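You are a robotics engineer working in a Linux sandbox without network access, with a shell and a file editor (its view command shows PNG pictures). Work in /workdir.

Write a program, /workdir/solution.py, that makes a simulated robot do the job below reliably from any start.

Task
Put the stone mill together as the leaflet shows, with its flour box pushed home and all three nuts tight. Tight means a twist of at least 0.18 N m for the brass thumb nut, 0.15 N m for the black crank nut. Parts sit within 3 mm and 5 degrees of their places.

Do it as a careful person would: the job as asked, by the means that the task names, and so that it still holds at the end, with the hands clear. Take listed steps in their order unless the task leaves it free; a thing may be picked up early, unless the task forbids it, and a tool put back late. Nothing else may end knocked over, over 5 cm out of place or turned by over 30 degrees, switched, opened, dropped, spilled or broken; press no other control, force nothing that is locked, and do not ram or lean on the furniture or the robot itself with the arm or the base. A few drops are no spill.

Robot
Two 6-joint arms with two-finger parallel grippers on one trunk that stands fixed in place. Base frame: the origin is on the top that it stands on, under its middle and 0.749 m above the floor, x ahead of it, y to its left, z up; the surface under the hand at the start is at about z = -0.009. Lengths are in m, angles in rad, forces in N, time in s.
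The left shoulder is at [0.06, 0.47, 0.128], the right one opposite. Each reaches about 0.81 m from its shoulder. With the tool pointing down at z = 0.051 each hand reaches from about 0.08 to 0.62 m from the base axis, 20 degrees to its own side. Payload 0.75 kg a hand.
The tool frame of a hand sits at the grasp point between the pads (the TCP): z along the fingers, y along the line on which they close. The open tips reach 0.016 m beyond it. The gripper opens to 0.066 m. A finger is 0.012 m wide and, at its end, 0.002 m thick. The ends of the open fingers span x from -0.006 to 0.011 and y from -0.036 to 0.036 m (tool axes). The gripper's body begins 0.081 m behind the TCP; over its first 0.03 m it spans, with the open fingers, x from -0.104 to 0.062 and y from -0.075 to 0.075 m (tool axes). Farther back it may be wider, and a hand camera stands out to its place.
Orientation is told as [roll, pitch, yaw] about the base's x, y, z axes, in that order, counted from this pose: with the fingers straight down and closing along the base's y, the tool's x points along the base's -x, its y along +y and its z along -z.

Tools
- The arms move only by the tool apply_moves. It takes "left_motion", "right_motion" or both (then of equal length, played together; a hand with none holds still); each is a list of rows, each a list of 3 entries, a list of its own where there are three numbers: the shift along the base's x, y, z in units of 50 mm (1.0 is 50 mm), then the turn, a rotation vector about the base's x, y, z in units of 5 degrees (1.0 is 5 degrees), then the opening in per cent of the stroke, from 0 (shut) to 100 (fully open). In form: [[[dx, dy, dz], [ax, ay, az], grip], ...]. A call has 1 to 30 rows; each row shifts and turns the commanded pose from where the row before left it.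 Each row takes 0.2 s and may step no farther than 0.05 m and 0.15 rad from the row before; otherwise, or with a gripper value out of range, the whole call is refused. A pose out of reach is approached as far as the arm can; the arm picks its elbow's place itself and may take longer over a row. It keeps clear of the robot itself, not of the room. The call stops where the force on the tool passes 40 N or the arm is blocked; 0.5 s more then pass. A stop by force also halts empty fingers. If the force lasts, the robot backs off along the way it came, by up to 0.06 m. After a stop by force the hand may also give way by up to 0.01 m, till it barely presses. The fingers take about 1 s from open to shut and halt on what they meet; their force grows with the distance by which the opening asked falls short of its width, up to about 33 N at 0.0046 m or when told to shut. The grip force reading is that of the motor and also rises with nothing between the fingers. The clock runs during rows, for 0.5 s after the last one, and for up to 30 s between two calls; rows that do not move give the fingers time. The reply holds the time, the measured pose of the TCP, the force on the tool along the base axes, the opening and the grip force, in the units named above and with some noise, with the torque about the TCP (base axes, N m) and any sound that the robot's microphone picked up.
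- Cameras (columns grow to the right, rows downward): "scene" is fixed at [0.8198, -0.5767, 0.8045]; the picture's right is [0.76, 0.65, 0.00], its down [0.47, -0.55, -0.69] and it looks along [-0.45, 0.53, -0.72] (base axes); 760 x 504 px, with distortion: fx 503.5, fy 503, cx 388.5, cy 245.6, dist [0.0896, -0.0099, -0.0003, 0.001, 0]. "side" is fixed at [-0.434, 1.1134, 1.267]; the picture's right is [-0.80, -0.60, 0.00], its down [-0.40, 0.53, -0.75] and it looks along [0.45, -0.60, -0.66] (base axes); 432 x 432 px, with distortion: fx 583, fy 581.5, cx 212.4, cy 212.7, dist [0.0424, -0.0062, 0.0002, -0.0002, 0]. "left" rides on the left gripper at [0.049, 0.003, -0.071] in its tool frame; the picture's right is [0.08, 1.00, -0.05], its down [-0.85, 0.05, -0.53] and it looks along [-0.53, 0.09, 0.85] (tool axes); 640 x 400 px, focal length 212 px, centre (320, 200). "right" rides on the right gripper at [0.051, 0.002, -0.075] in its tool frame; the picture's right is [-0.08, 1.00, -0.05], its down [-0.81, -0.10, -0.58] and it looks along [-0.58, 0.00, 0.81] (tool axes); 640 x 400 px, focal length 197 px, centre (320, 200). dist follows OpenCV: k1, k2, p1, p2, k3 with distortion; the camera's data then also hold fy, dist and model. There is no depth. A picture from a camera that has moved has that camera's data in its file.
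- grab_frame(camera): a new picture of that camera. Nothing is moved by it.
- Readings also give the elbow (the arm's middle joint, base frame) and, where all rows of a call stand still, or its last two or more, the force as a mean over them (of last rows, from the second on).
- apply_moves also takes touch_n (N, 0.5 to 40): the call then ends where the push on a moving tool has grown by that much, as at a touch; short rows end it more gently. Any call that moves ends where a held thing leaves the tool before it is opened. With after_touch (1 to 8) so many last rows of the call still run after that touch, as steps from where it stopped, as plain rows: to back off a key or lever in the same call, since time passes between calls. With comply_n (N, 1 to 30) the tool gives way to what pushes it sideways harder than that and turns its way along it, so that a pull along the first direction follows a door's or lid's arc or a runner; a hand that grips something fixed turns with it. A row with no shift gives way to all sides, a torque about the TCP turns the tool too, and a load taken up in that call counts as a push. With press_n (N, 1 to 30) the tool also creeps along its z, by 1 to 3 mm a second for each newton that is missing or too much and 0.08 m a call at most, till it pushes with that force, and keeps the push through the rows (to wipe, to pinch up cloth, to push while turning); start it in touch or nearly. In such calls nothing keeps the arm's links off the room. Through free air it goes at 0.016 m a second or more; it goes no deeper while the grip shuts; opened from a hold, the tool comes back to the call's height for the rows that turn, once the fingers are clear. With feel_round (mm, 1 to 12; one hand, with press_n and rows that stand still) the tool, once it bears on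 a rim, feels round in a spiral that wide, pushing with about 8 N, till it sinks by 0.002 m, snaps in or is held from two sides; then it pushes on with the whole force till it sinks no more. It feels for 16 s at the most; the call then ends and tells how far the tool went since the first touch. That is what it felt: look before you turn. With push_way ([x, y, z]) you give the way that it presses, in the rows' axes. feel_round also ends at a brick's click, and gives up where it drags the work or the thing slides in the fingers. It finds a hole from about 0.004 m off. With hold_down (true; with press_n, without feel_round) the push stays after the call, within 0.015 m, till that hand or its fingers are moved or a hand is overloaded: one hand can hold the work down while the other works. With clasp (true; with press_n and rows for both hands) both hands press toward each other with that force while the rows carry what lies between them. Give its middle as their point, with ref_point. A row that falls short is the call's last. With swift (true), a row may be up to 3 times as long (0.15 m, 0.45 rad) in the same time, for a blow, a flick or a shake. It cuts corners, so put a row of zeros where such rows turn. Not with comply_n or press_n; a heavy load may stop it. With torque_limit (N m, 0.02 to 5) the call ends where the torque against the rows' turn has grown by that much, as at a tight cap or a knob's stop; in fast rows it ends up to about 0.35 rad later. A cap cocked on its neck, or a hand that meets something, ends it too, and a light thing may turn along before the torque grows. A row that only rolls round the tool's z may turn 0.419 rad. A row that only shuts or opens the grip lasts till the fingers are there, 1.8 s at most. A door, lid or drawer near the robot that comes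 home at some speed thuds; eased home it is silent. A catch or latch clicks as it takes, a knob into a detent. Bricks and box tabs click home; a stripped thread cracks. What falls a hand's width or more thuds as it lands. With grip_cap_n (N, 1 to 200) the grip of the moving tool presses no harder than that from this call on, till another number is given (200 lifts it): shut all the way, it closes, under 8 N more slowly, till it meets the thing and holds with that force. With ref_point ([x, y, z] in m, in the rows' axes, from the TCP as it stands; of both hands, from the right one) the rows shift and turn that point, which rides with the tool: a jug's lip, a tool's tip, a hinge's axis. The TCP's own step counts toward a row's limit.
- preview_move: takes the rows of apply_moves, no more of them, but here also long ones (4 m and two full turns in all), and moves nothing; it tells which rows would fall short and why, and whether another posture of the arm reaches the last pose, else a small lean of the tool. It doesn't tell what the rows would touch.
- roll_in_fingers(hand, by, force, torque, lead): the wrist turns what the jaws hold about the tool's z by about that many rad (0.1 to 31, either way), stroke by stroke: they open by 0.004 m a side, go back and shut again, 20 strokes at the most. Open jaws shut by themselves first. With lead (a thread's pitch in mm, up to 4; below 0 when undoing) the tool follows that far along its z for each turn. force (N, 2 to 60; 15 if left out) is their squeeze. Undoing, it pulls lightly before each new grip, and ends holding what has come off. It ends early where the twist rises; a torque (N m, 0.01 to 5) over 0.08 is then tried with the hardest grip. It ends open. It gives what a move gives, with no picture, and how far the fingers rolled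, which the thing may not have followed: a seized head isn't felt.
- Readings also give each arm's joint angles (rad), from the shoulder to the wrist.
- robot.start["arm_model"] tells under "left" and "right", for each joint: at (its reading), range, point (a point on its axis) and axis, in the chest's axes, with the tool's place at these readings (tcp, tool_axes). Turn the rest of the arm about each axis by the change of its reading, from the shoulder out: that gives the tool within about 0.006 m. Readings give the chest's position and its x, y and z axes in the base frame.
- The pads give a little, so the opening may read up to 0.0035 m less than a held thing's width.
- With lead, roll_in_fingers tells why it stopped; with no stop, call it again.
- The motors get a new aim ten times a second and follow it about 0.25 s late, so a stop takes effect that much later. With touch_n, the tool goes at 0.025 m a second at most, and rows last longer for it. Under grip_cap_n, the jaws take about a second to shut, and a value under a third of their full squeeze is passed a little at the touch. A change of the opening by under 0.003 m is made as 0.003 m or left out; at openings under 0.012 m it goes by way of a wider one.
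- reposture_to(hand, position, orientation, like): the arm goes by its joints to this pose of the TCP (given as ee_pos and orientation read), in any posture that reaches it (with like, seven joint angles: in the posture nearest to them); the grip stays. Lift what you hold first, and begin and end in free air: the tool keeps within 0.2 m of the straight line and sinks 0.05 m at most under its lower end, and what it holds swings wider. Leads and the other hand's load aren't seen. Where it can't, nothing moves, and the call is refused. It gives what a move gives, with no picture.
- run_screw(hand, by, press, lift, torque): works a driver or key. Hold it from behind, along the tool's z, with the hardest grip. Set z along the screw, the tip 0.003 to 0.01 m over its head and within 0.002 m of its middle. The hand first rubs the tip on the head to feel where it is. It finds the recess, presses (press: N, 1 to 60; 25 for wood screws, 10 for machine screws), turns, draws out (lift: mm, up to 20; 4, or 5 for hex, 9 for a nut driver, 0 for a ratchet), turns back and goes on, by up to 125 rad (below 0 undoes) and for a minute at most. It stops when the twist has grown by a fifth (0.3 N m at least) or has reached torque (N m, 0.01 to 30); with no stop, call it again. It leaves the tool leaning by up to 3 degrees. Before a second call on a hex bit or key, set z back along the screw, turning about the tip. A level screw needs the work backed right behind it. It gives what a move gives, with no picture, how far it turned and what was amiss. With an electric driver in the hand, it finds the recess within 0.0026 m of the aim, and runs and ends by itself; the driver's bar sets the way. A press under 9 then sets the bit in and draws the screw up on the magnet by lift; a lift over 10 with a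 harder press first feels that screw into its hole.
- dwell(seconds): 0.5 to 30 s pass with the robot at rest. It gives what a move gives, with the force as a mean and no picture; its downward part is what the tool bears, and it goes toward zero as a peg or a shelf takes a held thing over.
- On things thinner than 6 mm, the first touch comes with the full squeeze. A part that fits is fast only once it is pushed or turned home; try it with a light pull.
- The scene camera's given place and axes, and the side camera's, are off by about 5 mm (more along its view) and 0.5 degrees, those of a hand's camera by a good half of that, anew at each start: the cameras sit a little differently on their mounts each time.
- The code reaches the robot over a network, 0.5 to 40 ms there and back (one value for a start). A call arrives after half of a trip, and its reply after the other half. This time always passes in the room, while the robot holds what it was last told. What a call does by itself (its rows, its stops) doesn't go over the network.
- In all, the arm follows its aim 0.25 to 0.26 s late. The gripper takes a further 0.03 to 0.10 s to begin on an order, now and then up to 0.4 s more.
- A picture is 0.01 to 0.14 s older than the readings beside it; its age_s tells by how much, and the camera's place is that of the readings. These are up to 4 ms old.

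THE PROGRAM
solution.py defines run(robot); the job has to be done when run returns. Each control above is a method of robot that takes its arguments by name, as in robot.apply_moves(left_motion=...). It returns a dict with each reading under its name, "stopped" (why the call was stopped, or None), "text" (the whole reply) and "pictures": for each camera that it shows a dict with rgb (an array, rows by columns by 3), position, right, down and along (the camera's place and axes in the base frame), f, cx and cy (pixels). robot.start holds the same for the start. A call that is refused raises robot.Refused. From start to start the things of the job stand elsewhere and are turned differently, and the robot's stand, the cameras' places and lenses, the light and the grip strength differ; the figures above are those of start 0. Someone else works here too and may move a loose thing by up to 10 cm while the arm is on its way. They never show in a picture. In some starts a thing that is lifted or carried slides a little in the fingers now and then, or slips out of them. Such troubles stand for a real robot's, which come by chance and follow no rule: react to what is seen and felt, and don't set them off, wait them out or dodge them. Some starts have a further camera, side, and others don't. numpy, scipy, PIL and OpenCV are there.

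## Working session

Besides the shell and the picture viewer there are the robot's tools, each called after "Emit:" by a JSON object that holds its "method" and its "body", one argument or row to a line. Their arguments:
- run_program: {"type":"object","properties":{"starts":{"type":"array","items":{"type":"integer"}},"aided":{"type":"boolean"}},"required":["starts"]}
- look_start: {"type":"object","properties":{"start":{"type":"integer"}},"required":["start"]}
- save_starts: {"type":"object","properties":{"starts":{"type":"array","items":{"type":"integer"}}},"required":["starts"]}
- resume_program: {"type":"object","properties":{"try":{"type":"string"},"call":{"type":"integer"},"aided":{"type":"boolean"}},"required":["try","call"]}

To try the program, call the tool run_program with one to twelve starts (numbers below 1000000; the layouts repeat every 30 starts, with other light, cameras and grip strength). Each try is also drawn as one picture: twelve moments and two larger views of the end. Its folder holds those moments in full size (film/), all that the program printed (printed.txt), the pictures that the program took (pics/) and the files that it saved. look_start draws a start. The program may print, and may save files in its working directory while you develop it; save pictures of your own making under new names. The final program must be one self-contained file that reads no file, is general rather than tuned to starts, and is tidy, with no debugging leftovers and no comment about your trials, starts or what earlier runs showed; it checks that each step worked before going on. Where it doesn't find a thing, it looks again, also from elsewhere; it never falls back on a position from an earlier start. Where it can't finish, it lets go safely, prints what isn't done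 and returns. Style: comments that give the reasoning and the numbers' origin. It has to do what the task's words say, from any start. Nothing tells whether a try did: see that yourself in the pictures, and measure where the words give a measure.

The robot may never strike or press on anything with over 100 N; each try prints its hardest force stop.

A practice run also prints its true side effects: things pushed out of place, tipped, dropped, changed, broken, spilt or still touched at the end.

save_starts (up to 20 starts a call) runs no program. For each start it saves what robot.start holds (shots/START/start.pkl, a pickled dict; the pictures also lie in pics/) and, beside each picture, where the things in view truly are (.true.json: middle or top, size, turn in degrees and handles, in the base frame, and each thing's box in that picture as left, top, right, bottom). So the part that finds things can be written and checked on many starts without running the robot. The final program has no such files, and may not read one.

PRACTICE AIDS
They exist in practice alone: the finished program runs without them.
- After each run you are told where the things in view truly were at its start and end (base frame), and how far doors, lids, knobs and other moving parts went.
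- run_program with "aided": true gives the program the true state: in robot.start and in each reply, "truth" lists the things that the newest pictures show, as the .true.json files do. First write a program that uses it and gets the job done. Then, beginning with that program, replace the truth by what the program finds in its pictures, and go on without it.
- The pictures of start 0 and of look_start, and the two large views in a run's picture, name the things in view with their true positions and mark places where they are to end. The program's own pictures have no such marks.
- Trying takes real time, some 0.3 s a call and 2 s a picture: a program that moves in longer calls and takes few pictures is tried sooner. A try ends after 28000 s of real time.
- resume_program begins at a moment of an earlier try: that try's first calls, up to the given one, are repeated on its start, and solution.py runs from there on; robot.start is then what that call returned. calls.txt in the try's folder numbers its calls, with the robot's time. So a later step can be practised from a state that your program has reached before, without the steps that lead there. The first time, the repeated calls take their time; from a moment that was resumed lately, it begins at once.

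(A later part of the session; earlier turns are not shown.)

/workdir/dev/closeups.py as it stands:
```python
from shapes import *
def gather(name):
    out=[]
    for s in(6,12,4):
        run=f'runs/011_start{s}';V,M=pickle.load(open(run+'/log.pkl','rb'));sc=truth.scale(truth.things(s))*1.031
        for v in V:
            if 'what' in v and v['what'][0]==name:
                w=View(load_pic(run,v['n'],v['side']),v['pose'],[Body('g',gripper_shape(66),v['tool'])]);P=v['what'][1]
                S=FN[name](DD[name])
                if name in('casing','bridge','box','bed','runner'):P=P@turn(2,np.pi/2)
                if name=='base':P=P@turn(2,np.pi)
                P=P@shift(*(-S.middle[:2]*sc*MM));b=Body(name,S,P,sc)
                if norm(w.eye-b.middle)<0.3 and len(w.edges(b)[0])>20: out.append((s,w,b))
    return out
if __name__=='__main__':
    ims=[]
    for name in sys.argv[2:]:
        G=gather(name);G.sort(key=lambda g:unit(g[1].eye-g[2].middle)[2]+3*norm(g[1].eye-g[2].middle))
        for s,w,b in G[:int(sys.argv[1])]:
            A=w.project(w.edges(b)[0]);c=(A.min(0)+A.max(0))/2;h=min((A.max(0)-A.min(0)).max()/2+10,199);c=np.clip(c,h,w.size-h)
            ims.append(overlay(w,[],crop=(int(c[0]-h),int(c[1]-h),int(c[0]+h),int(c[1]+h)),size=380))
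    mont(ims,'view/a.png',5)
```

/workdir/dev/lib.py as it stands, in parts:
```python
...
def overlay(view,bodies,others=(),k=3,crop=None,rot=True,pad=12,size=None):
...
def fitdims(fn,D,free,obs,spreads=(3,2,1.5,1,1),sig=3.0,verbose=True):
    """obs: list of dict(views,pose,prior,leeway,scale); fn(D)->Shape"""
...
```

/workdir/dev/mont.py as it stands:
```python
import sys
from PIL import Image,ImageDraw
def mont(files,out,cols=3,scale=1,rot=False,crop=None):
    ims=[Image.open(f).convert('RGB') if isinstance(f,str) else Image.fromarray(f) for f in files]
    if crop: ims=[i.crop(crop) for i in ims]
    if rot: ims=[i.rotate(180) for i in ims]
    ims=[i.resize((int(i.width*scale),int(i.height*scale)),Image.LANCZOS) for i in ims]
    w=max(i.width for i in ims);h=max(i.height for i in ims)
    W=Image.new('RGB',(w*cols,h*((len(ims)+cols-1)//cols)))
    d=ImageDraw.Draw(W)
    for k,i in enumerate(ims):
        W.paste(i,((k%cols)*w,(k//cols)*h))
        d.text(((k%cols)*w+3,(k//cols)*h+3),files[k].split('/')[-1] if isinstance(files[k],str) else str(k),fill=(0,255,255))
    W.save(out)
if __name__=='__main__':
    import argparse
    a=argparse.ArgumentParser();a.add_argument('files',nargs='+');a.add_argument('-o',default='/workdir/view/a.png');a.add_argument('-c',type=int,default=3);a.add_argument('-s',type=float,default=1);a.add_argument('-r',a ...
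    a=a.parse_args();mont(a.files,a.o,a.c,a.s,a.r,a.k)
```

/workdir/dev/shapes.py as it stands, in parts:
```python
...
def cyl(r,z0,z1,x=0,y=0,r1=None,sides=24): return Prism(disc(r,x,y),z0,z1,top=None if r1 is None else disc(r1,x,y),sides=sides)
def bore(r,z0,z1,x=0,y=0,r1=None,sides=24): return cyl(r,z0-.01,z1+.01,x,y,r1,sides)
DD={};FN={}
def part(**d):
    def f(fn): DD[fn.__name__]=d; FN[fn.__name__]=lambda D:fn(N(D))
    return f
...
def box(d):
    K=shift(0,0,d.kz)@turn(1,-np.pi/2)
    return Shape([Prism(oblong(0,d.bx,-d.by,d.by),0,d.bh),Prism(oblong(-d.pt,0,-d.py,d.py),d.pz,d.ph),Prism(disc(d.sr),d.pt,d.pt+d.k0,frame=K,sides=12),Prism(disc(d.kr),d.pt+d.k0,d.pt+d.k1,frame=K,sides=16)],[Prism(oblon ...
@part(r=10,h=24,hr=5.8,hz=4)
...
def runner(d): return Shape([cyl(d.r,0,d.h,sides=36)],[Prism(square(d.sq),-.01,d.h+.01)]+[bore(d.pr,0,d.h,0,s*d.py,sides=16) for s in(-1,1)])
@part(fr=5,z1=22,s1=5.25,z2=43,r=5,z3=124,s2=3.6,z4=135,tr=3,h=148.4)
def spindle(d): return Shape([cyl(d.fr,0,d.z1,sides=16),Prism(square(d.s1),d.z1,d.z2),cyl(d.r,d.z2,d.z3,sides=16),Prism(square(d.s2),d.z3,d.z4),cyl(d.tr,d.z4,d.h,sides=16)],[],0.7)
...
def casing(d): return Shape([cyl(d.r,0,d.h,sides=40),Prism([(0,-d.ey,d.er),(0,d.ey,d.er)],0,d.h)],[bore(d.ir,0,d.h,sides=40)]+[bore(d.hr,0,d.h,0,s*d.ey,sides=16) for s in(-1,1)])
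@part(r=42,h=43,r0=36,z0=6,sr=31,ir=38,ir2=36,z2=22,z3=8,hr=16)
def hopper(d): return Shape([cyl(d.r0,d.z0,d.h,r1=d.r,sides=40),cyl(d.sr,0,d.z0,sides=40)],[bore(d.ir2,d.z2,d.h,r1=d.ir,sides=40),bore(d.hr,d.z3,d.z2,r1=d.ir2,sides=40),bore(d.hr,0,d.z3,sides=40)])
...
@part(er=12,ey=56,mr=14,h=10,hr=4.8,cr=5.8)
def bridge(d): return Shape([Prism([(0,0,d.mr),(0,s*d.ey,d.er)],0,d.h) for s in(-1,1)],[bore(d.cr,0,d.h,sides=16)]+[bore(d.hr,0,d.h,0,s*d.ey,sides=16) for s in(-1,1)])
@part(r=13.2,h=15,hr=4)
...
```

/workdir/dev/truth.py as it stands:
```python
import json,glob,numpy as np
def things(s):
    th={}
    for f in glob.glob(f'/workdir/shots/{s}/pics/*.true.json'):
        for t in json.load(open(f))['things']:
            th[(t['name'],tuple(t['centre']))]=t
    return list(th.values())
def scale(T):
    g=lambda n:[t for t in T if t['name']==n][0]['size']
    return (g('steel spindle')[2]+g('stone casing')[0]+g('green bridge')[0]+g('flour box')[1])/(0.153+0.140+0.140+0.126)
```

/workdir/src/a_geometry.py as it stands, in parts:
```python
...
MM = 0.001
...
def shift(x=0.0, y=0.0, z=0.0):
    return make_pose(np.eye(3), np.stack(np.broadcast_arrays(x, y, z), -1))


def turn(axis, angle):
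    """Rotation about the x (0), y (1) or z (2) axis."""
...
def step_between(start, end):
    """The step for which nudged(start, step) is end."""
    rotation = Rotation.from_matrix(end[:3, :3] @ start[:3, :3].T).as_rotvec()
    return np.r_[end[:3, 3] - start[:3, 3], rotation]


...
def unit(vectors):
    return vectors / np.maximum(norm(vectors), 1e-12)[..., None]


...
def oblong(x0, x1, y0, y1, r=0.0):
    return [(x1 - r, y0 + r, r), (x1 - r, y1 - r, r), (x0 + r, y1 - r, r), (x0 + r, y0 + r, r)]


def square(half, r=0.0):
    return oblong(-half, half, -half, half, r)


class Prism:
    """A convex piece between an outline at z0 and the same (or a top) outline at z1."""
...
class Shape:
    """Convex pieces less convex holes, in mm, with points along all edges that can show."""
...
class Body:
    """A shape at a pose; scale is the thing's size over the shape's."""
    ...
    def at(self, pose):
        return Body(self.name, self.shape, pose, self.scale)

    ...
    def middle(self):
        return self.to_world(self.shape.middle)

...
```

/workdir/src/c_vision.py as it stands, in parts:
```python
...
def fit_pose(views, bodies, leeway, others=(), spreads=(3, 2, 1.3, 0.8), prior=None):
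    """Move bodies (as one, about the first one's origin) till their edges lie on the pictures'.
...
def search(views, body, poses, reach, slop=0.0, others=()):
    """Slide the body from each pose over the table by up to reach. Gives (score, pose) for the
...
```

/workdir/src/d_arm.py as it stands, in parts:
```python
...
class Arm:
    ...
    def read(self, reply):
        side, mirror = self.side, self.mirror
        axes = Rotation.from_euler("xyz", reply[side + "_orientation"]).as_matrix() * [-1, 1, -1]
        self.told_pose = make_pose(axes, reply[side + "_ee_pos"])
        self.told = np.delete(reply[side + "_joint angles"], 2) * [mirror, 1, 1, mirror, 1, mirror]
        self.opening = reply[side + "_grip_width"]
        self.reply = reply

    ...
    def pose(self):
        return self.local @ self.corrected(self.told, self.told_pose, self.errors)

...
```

View /workdir/view/a.png

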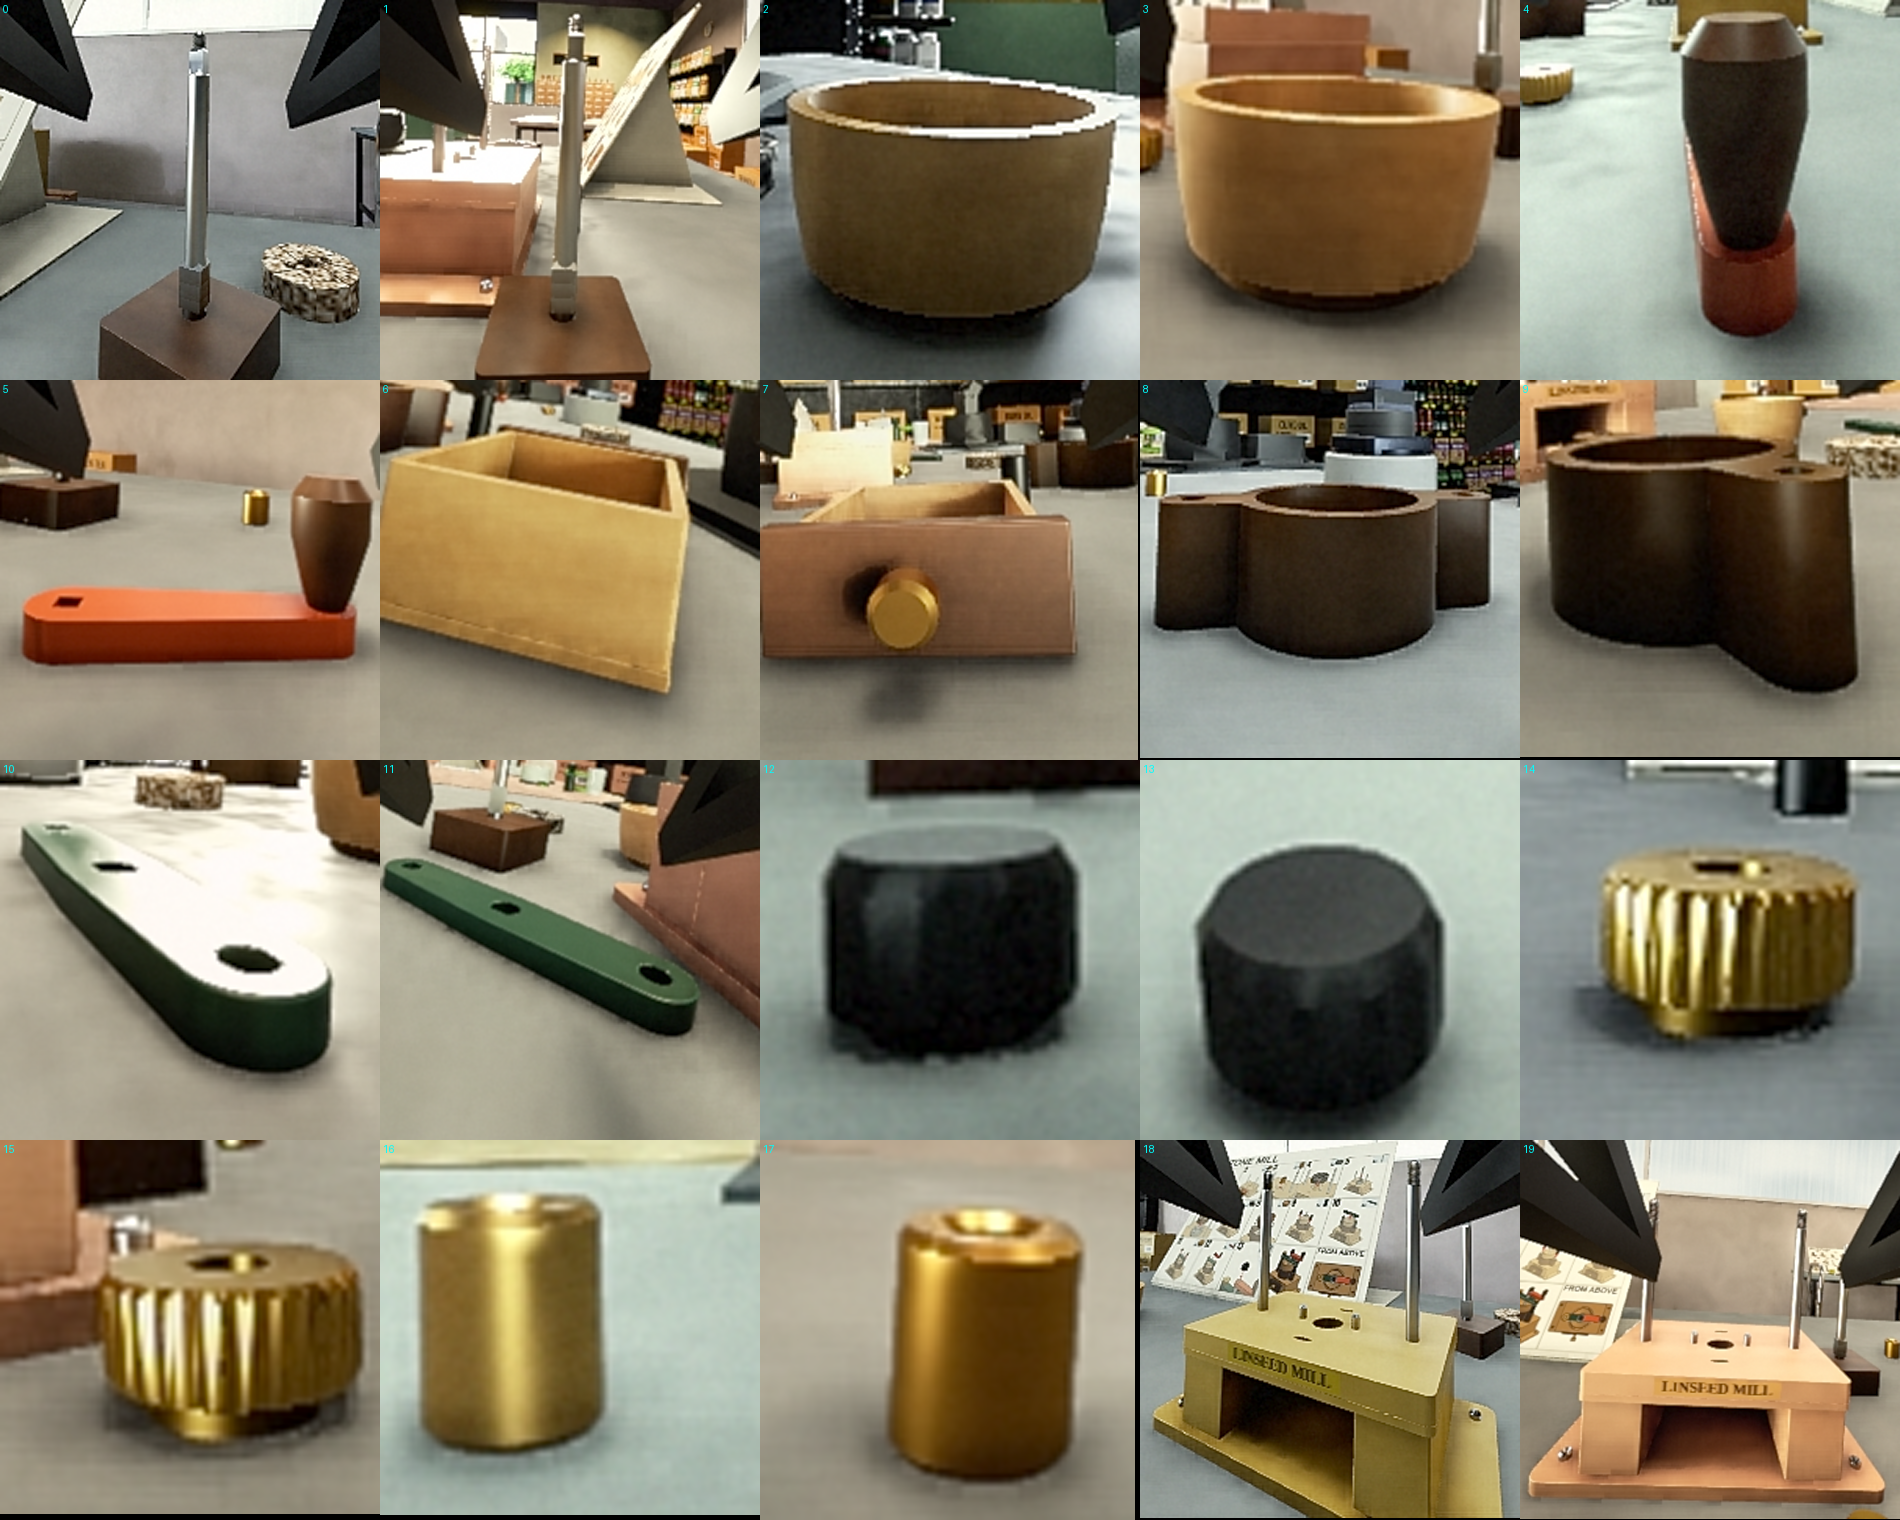

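```bash
cd /workdir && python - <<'EOF'
s=open('dev/shapes.py').read()
import re
def rep(name,new):
    global s
    s=re.sub(r'@part\([^\n]*\)\ndef '+name+r'\(d\):[^\n]*\n',new+'\n',s)
rep('thumb','''@part(r=13.0,h=15,hr=4,cz=3.5,cr=9)
def thumb(d): return Shape([cyl(d.r,d.cz,d.h),cyl(d.cr,0,d.cz)],[bore(d.hr,0,d.h,sides=16)])''')
rep('cap','''@part(r=12.6,h=18.5,tz=16,tr=11,cz=2,cr=9)
def cap(d): return Shape([cyl(d.r,d.cz,d.tz),cyl(d.r,d.tz,d.h,r1=d.tr),cyl(d.cr,0,d.cz)],[bore(3.2,0,12,sides=12)])''')
rep('bush','''@part(r=10,h=24,hr=5.8,hz=4,tz=22.5,tr=8.7)
def bush(d): return Shape([cyl(d.r,0,d.tz),cyl(d.r,d.tz,d.h,r1=d.tr)],[bore(d.hr,d.hz,d.h)])''')
rep('crank','''@part(r=12,er=8,L=80,t=12,sq=4,h0=5.5,h1=10,h3=10.8,h2=8,z1=33,z2=46,h=52)
def crank(d): return Shape([Prism([(0,0,d.r),(d.L,0,d.er)],0,d.t),cyl(d.h0,d.t,d.z1,d.L,r1=d.h1,sides=16),cyl(d.h1,d.z1,d.z2,d.L,r1=d.h3,sides=16),cyl(d.h3,d.z2,d.h,d.L,r1=d.h2,sides=16)],[Prism(square(d.sq),-.01,d.t+.01)])''')
s=s.replace("fr=5,z1=22,s1=5.25,z2=43,r=5,z3=124,s2=3.6,z4=135,tr=3,h=148.4","fr=4.5,z1=24,s1=5.25,z2=46,r=5,z3=130,s2=3.6,z4=141,tr=3,h=148.4").replace("r0=36,z0=6,sr=31","r0=38.5,z0=6,sr=31")
open('dev/shapes.py','w').write(s)
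EOF
cat > dev/fitparts.py <<'EOF'
from closeups import *
FIX=dict(base='sy hd',box='py ph pz',bush='r h hz',bed='r h',runner='r h',spindle='h',casing='h ey',hopper='r h',pillar='r h',bridge='ey h mr',thumb='h',cap='h',crank='h r',block='s h')
ims=[]
for name in sys.argv[1:]:
    obs=[]
    for s,w,b in gather(name):
        lee=[.002]*3+[.02 if name=='spindle' else .005]*2+[.015];best=None
        for k in range(4 if name in('box','bed','runner') else 1):
            c=b.shape.middle[:2]*b.scale*MM;P=b.pose@shift(*c)@turn(2,k*np.pi/2)@shift(*-c)
            P2=search([w],b,[P],0.005)[0][1]
            f=fit_pose([w],[b.at(P2)],lee,spreads=(3,2,1),prior=P)
            if best is None or f.support>best[0].support:best=(f,P,k)
        f,P,k=best
        if name in('box','bed','runner'):print(k,end=' ')
        if f.support>0.3: obs.append(dict(views=[w],pose=f.pose,prior=P,leeway=lee,scale=b.scale))
    print(name,len(obs))
    D=DD[name]=fitdims(FN[name],DD[name],[k for k in DD[name] if k not in FIX[name].split()],obs,spreads=(5,4,3,2,2,1.5,1,1,.8) if name in('box','hopper') else(3,2,2,1.5,1,1,.8),sig=1.5)
    E=np.array([step_between(o['prior'],o['pose']) for o in obs])*1000;print('   pose-truth',E.mean(0),E.std(0))
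    obs.sort(key=lambda o:unit(o['views'][0].eye-o['pose'][:3,3])[2])
    for o in(obs[1],obs[-2]):ims.append(overlay(o['views'][0],[Body('f',FN[name](D),o['pose'],o['scale'])],crop='auto',size=320 if len(sys.argv)>7 else 480,pad=5))
pickle.dump(DD,open('dev/dims.pkl','wb'))
mont(ims,'view/a.png',6 if len(sys.argv)>7 else 4)
EOF
time python dev/fitparts.py base box bush bed runner spindle casing hopper pillar bridge thumb cap crank block
```

```text
base 18
support 0.726 0.612
tx=53.88(0.06), ty=75.55(0.07), tr=4.48(0.22), H=65.01(0.12), tt=15.63(0.07), px=56.91(0.09), py=99.24(0.11), pr=8.33(0.28), pt=7.52(0.08), sr=3.71(0.03), sh=167.26(0.23), hr=9.87(0.12), dy=19.87(0.14), dr=2.28(0.11), dh=6.66(0.21), oy=41.20(0.07), wx=51.20(0.09), wy=73.31(0.09), wb=52.02(0.21)
   pose-truth [-0.33  0.17  1.16  1.68 -3.25  0.57] [1.03 1.35 1.35 5.48 7.75 5.74]
0 0 0 0 0 0 0 0 0 box 9
support 0.651 0.502
pt=7.35(0.09), by=39.83(0.09), bx=91.91(0.23), bh=38.14(0.09), w=4.15(0.04), fl=5.88(0.18), kz=21.36(0.17), kr=8.63(0.11), k0=11.35(0.15), k1=21.42(0.18), sr=2.96(0.23)
   pose-truth [ 6.76 -3.82 -0.41 -3.54  6.51 -9.45] [ 3.53  3.3   2.98 10.23  4.   10.44]
bush 7
support 0.733 0.648
hr=5.32(0.12), tz=22.12(0.11), tr=9.19(0.07)
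   pose-truth [ 3.56 -3.28 -1.28  0.58  0.26 -0.11] [2.83 2.43 1.53 1.05 1.17 0.53]
0 0 2 2 2 0 2 2 2 bed 9
support 0.748 0.63
hr=10.57(0.06), pr=3.25(0.07), py=19.90(0.10)
   pose-truth [ 4.02 -3.62 -2.25  0.27  2.13 -3.  ] [0.85 2.04 0.65 1.46 1.56 3.22]
3 1 3 1 1 3 3 0 3 runner 9
support 0.718 0.408
sq=5.62(0.08), pr=3.67(0.08), py=13.46(0.11)
   pose-truth [ 4.17 -1.49 -4.04  0.22  0.22 -4.26] [4.2  0.86 1.8  1.55 1.87 6.88]
spindle 9
support 0.614 0.473
fr=4.98(0.16), z1=23.15(0.60), s1=5.06(0.07), z2=43.79(0.55), r=4.82(0.05), z3=129.31(0.29), s2=3.22(0.07), z4=140.71(0.25), tr=2.72(0.09)
   pose-truth [ 1.22 -3.65 -1.3   3.11  7.83 -0.29] [1.91 1.36 1.74 6.56 9.77 1.93]
casing 9
support 0.832 0.779
r=39.94(0.05), ir=33.07(0.05), er=11.98(0.05), hr=4.64(0.05)
   pose-truth [ 4.59 -2.38 -1.87  0.63  6.89 -3.01] [2.64 2.44 1.02 2.75 4.53 8.95]
hopper 9
support 0.789 0.58
r0=37.17(0.12), z0=7.38(0.15), sr=30.28(0.24), ir=36.80(0.04), ir2=35.19(0.06), z2=21.34(1.50), z3=2.53(1.50), hr=16.92(0.07)
   pose-truth [ 2.83 -3.58 -1.86 -1.7   4.91 -0.78] [2.58 1.44 1.18 2.82 6.08 1.21]
pillar 16
support 0.731 0.387
hr=5.09(0.07)
   pose-truth [ 4.15 -2.55 -2.62 -0.19  0.61  0.16] [2.55 2.31 1.97 1.8  1.49 0.69]
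bridge 8
support 0.696 0.567
er=11.63(0.06), hr=4.87(0.05), cr=5.77(0.09)
   pose-truth [  3.28  -2.71  -2.06  -1.73   1.05 -14.37] [ 3.51  2.08  2.81  2.54  2.91 20.16]
thumb 18
support 0.726 0.35
r=12.48(0.06), hr=4.20(0.06), cz=3.64(0.11), cr=8.78(0.18)
   pose-truth [ 2.14 -3.02 -0.52  0.54  0.66  0.06] [2.58 1.61 2.09 0.65 0.94 0.48]
cap 8
support 0.69 0.576
r=12.46(0.09), tz=14.93(0.14), tr=11.12(0.09), cz=3.00(0.18), cr=6.23(0.59)
   pose-truth [ 3.22 -2.31 -0.65  0.49  0.27  0.3 ] [4.76 0.91 1.04 0.85 0.53 1.03]
crank 9
support 0.845 0.772
er=9.01(0.06), L=78.09(0.22), t=11.92(0.07), sq=3.68(0.06), h0=5.91(0.10), h1=11.63(0.09), h3=12.07(0.06), h2=8.08(0.07), z1=32.03(0.23), z2=45.95(0.10)
   pose-truth [  2.93  -1.39   0.     0.13   3.61 -17.41] [3.54 2.41 1.1  3.05 4.   7.35]
block 8
support 0.795 0.629
r=4.06(0.22), hr=5.63(0.12)
   pose-truth [  2.5   -3.57  -4.46   0.05   3.52 -11.29] [ 1.84  1.44  1.48  1.69  2.9  17.32]
real	1m32.179s
user	1m54.012s
sys	0m0.248s
```

View /workdir/view/a.png

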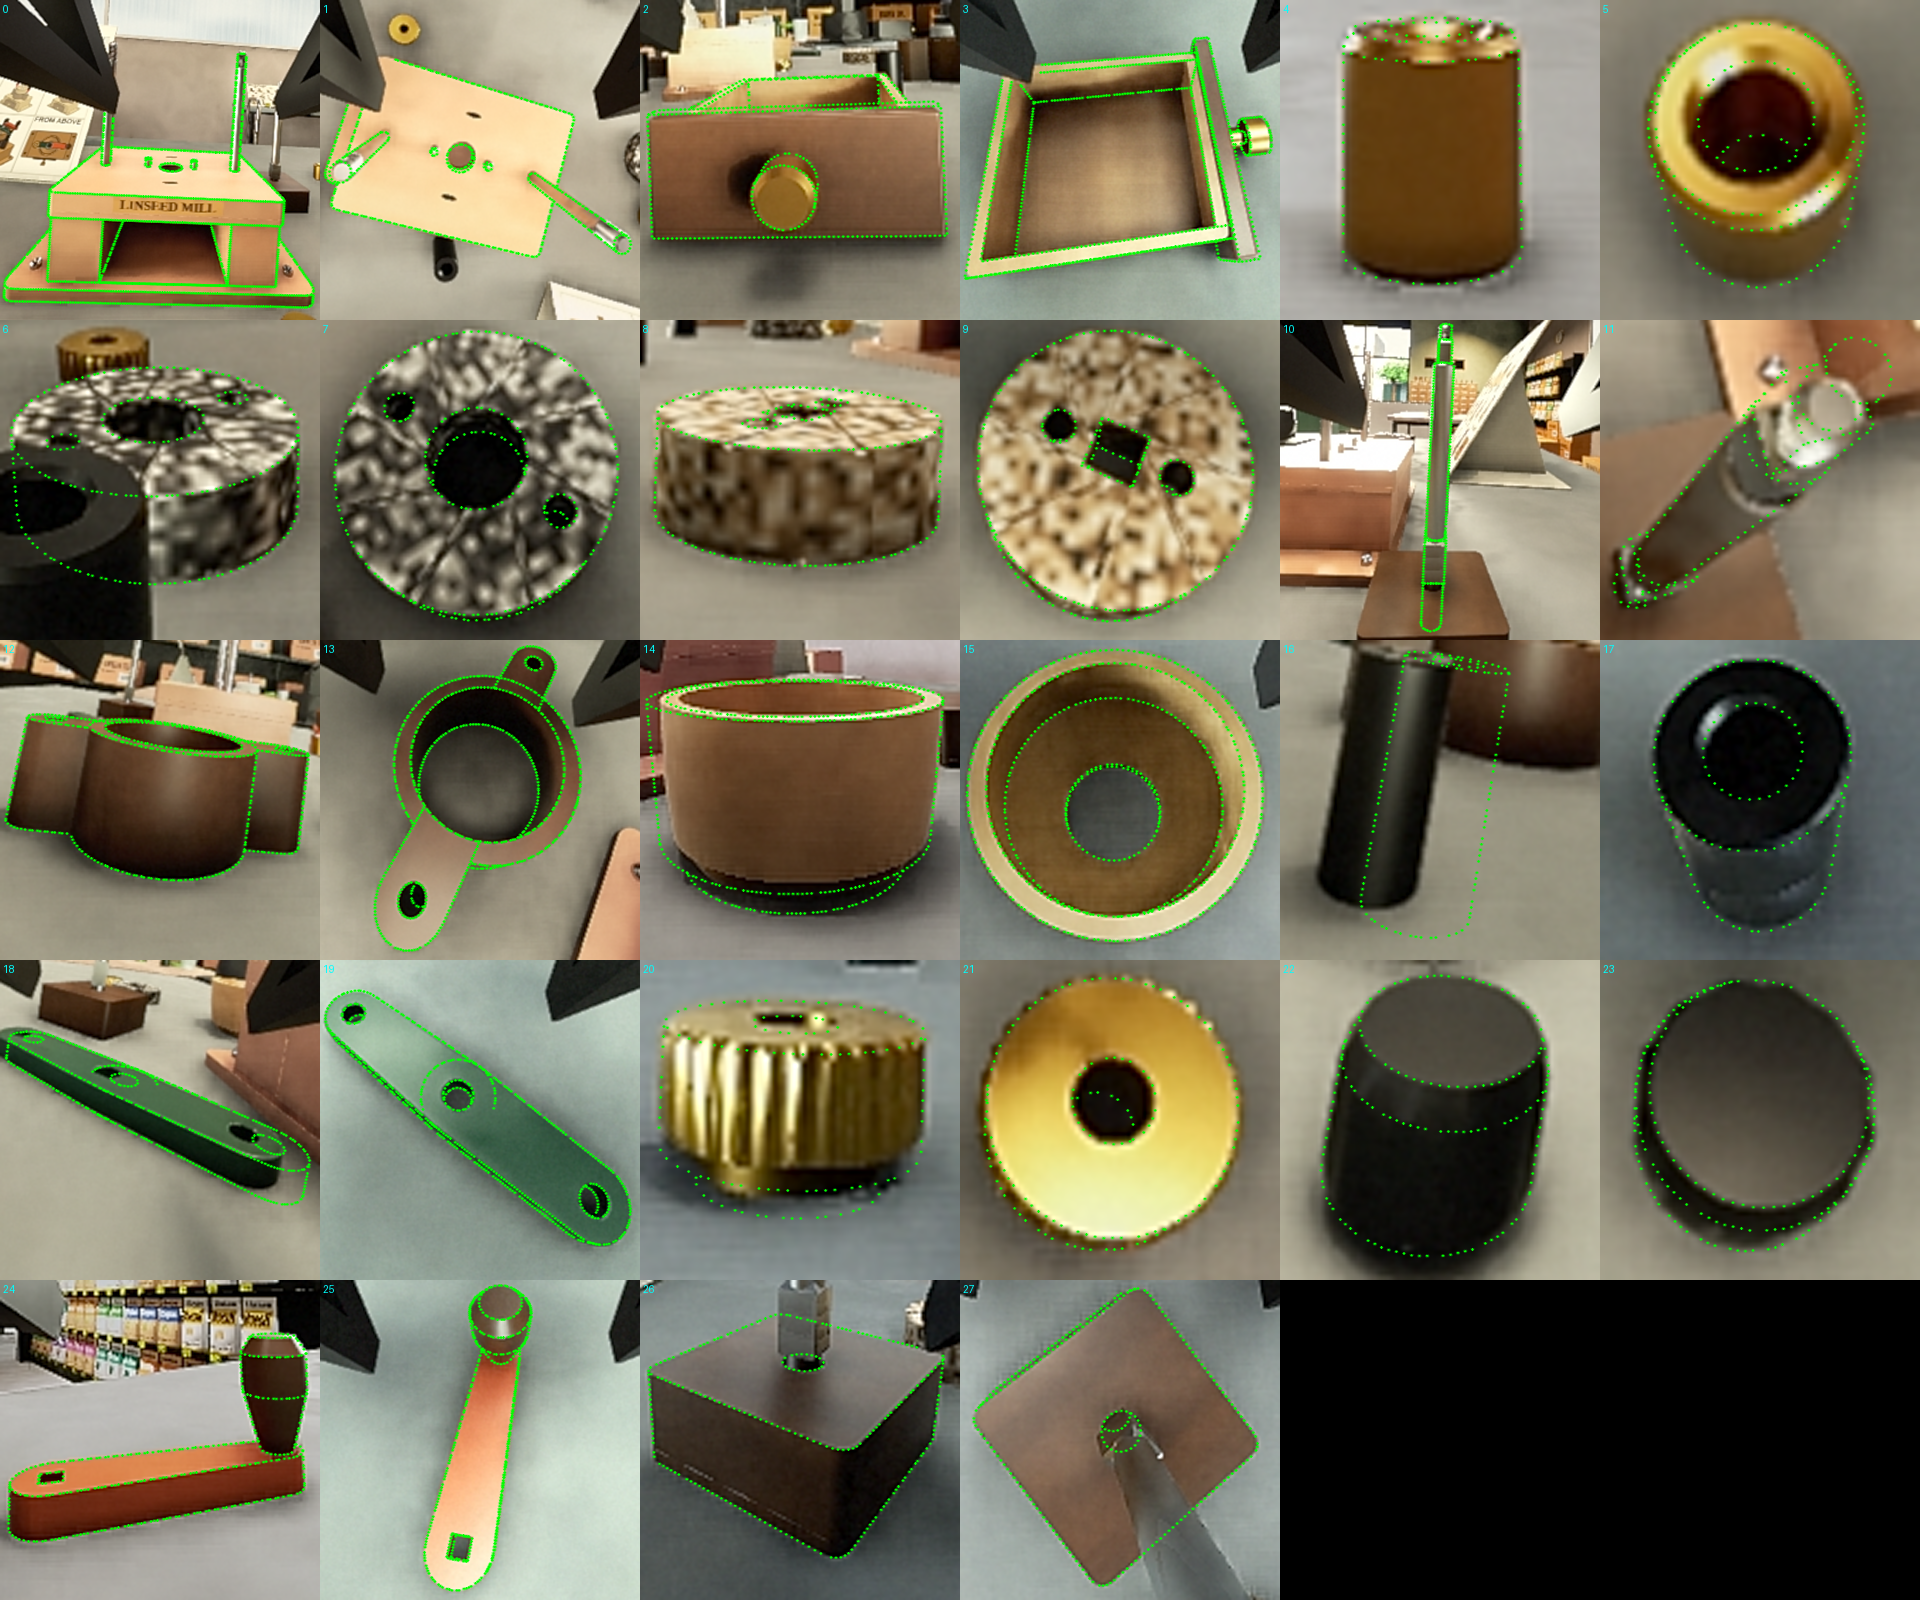

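```bash
cd /workdir && python - <<'EOF'
s=open('dev/shapes.py').read()
s=s.replace("[Prism([(0,0,d.mr),(0,s*d.ey,d.er)],0,d.h) for s in(-1,1)]","[Prism([(0,-d.ey,d.er),(0,0,d.mr),(0,d.ey,d.er),(0,0,d.mr)],0,d.h)]")
s=s.replace("Prism(oblong(0.01,d.bx-d.w","Prism(oblong(d.w,d.bx-d.w").replace("[bore(d.hr,d.hz,d.h)])","[bore(d.hr,d.hz,d.h-d.cd),bore(d.hr,d.h-d.cd,d.h,r1=d.cr)])").replace("hz=4,tz=22.5","cd=1.5,cr=6.8,hz=4,tz=22.5")
s+="\nif DD['box']['pt']>7.3: DD['box'].update(pt=6,bx=94,bh=38,fl=4)\n"
open('dev/shapes.py','w').write(s)
s=open('dev/closeups.py').read()
s=s.replace("if name in('casing','bridge','box','bed','runner')","w.side=v['side'];w.rec=v\n                if name in('casing','bridge','box','bed')")
open('dev/closeups.py','w').write(s)
s=open('dev/fitparts.py').read()
s=s.replace("range(4 if name in('box','bed','runner') else 1)","[0]").replace("        if name in('box','bed','runner'):print(k,end=' ')\n","").replace("lee=[.002]*3","lee=[.004]*3")
s=s.replace("P2=search([w],b,[P],0.005)[0][1]\n            f=fit_pose([w],[b.at(P2)],lee,spreads=(3,2,1),prior=P)","f=max((fit_pose([w],[b.at(P2)],lee,spreads=(3,2,1),prior=P) for _,P2 in search([w],b,[shift(*(d*unit(b.middle-w.eye)))@P for d in(-.008,-.004,0,.004,.008)],0.008)),key=lambda f:f.support)")
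s=s.replace("if f.support>0.3: obs.append(dict(","if f.support>0.55: obs.append(dict(s=s,name=name,")
s=s.replace("    obs.sort(","    ALL+=[(o['s'],name,o['views'][0].rec,o['prior'],o['pose'],o['fit'].information,o['fit'].support,o['scale']) for o in obs]\n    obs.sort(").replace("ims=[]","ims=[];ALL=[]")+"pickle.dump(ALL,open('dev/partobs.pkl','wb'))\n"
open('dev/fitparts.py','w').write(s)
EOF
python dev/fitparts.py base box bush bed runner spindle casing hopper pillar bridge thumb cap crank block | grep -v -e pose-truth -e support | sed 's/([0-9.]*)//g'; python - <<'EOF'
import sys;sys.path.insert(0,'dev')
from lib import *
A=pickle.load(open('dev/partobs.pkl','rb'))
for s in(6,12,4):
  for side in('left','right'):
    E=np.array([np.r_[step_between(a[3],a[4])[:3],step_between(a[3],a[4])[:3]@a[2]['tool'][:3,:3]] for a in A if a[0]==s and a[2]['side']==side and a[1] not in('base','spindle')])*1000;print(s,side,len(E),E.mean(0),E.std(0))
EOF
```

```text
base 18
tx=53.78, ty=75.40, tr=4.46, H=64.82, tt=15.59, px=56.81, py=99.02, pr=8.34, pt=7.48, sr=3.71, sh=166.78, hr=9.79, dy=19.83, dr=2.35, dh=6.69, oy=41.11, wx=51.11, wy=73.16, wb=51.79
box 9
pt=8.32, by=40.23, bx=91.61, bh=39.00, w=4.18, fl=4.95, kz=22.55, kr=8.80, k0=11.88, k1=22.10, sr=0.72
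bush 7
hr=5.20, cd=1.61, cr=6.82, tz=22.10, tr=9.21
bed 9
hr=10.57, pr=3.25, py=19.92
runner 9
sq=5.60, pr=3.66, py=13.47
spindle 9
fr=4.82, z1=21.85, s1=5.09, z2=43.10, r=4.81, z3=128.77, s2=3.37, z4=140.97, tr=2.64
casing 9
r=39.97, ir=33.09, er=12.00, hr=4.64
hopper 9
r0=37.20, z0=7.47, sr=30.14, ir=36.80, ir2=35.20, z2=21.34, z3=2.53, hr=16.92
pillar 17
hr=5.18
bridge 8
er=11.67, hr=4.87, cr=5.76
thumb 18
r=12.57, hr=4.20, cz=3.97, cr=8.19
cap 8
r=12.47, tz=14.91, tr=11.05, cz=3.58, cr=7.53
crank 9
er=8.99, L=77.98, t=11.91, sq=3.69, h0=5.85, h1=11.41, h3=12.07, h2=8.07, z1=30.82, z2=45.94
block 8
r=3.98, hr=5.61
6 left 20 [ 3.87 -5.49 -3.31 -1.14 -0.95  3.88] [2.82 2.66 1.55 3.58 5.98 2.76]
6 right 20 [-0.24 -3.71 -1.58  0.89 -0.47  0.37] [1.89 1.4  1.8  3.12 2.65 2.68]
12 left 24 [ 3.47 -1.45 -3.4   0.19 -0.15  3.5 ] [0.87 1.16 2.4  2.47 2.67 2.84]
12 right 17 [ 5.85 -1.41 -0.71 -1.   -0.16  1.85] [2.96 2.13 2.27 3.5  4.86 3.85]
4 left 21 [ 8.77 -4.18 -2.76 -0.07  3.77  3.83] [1.81 2.36 1.96 4.28 7.39 3.58]
4 right 18 [ 4.51 -2.29 -0.83 -1.19 -1.83  0.9 ] [1.7  2.25 2.   3.06 3.56 3.26]
```

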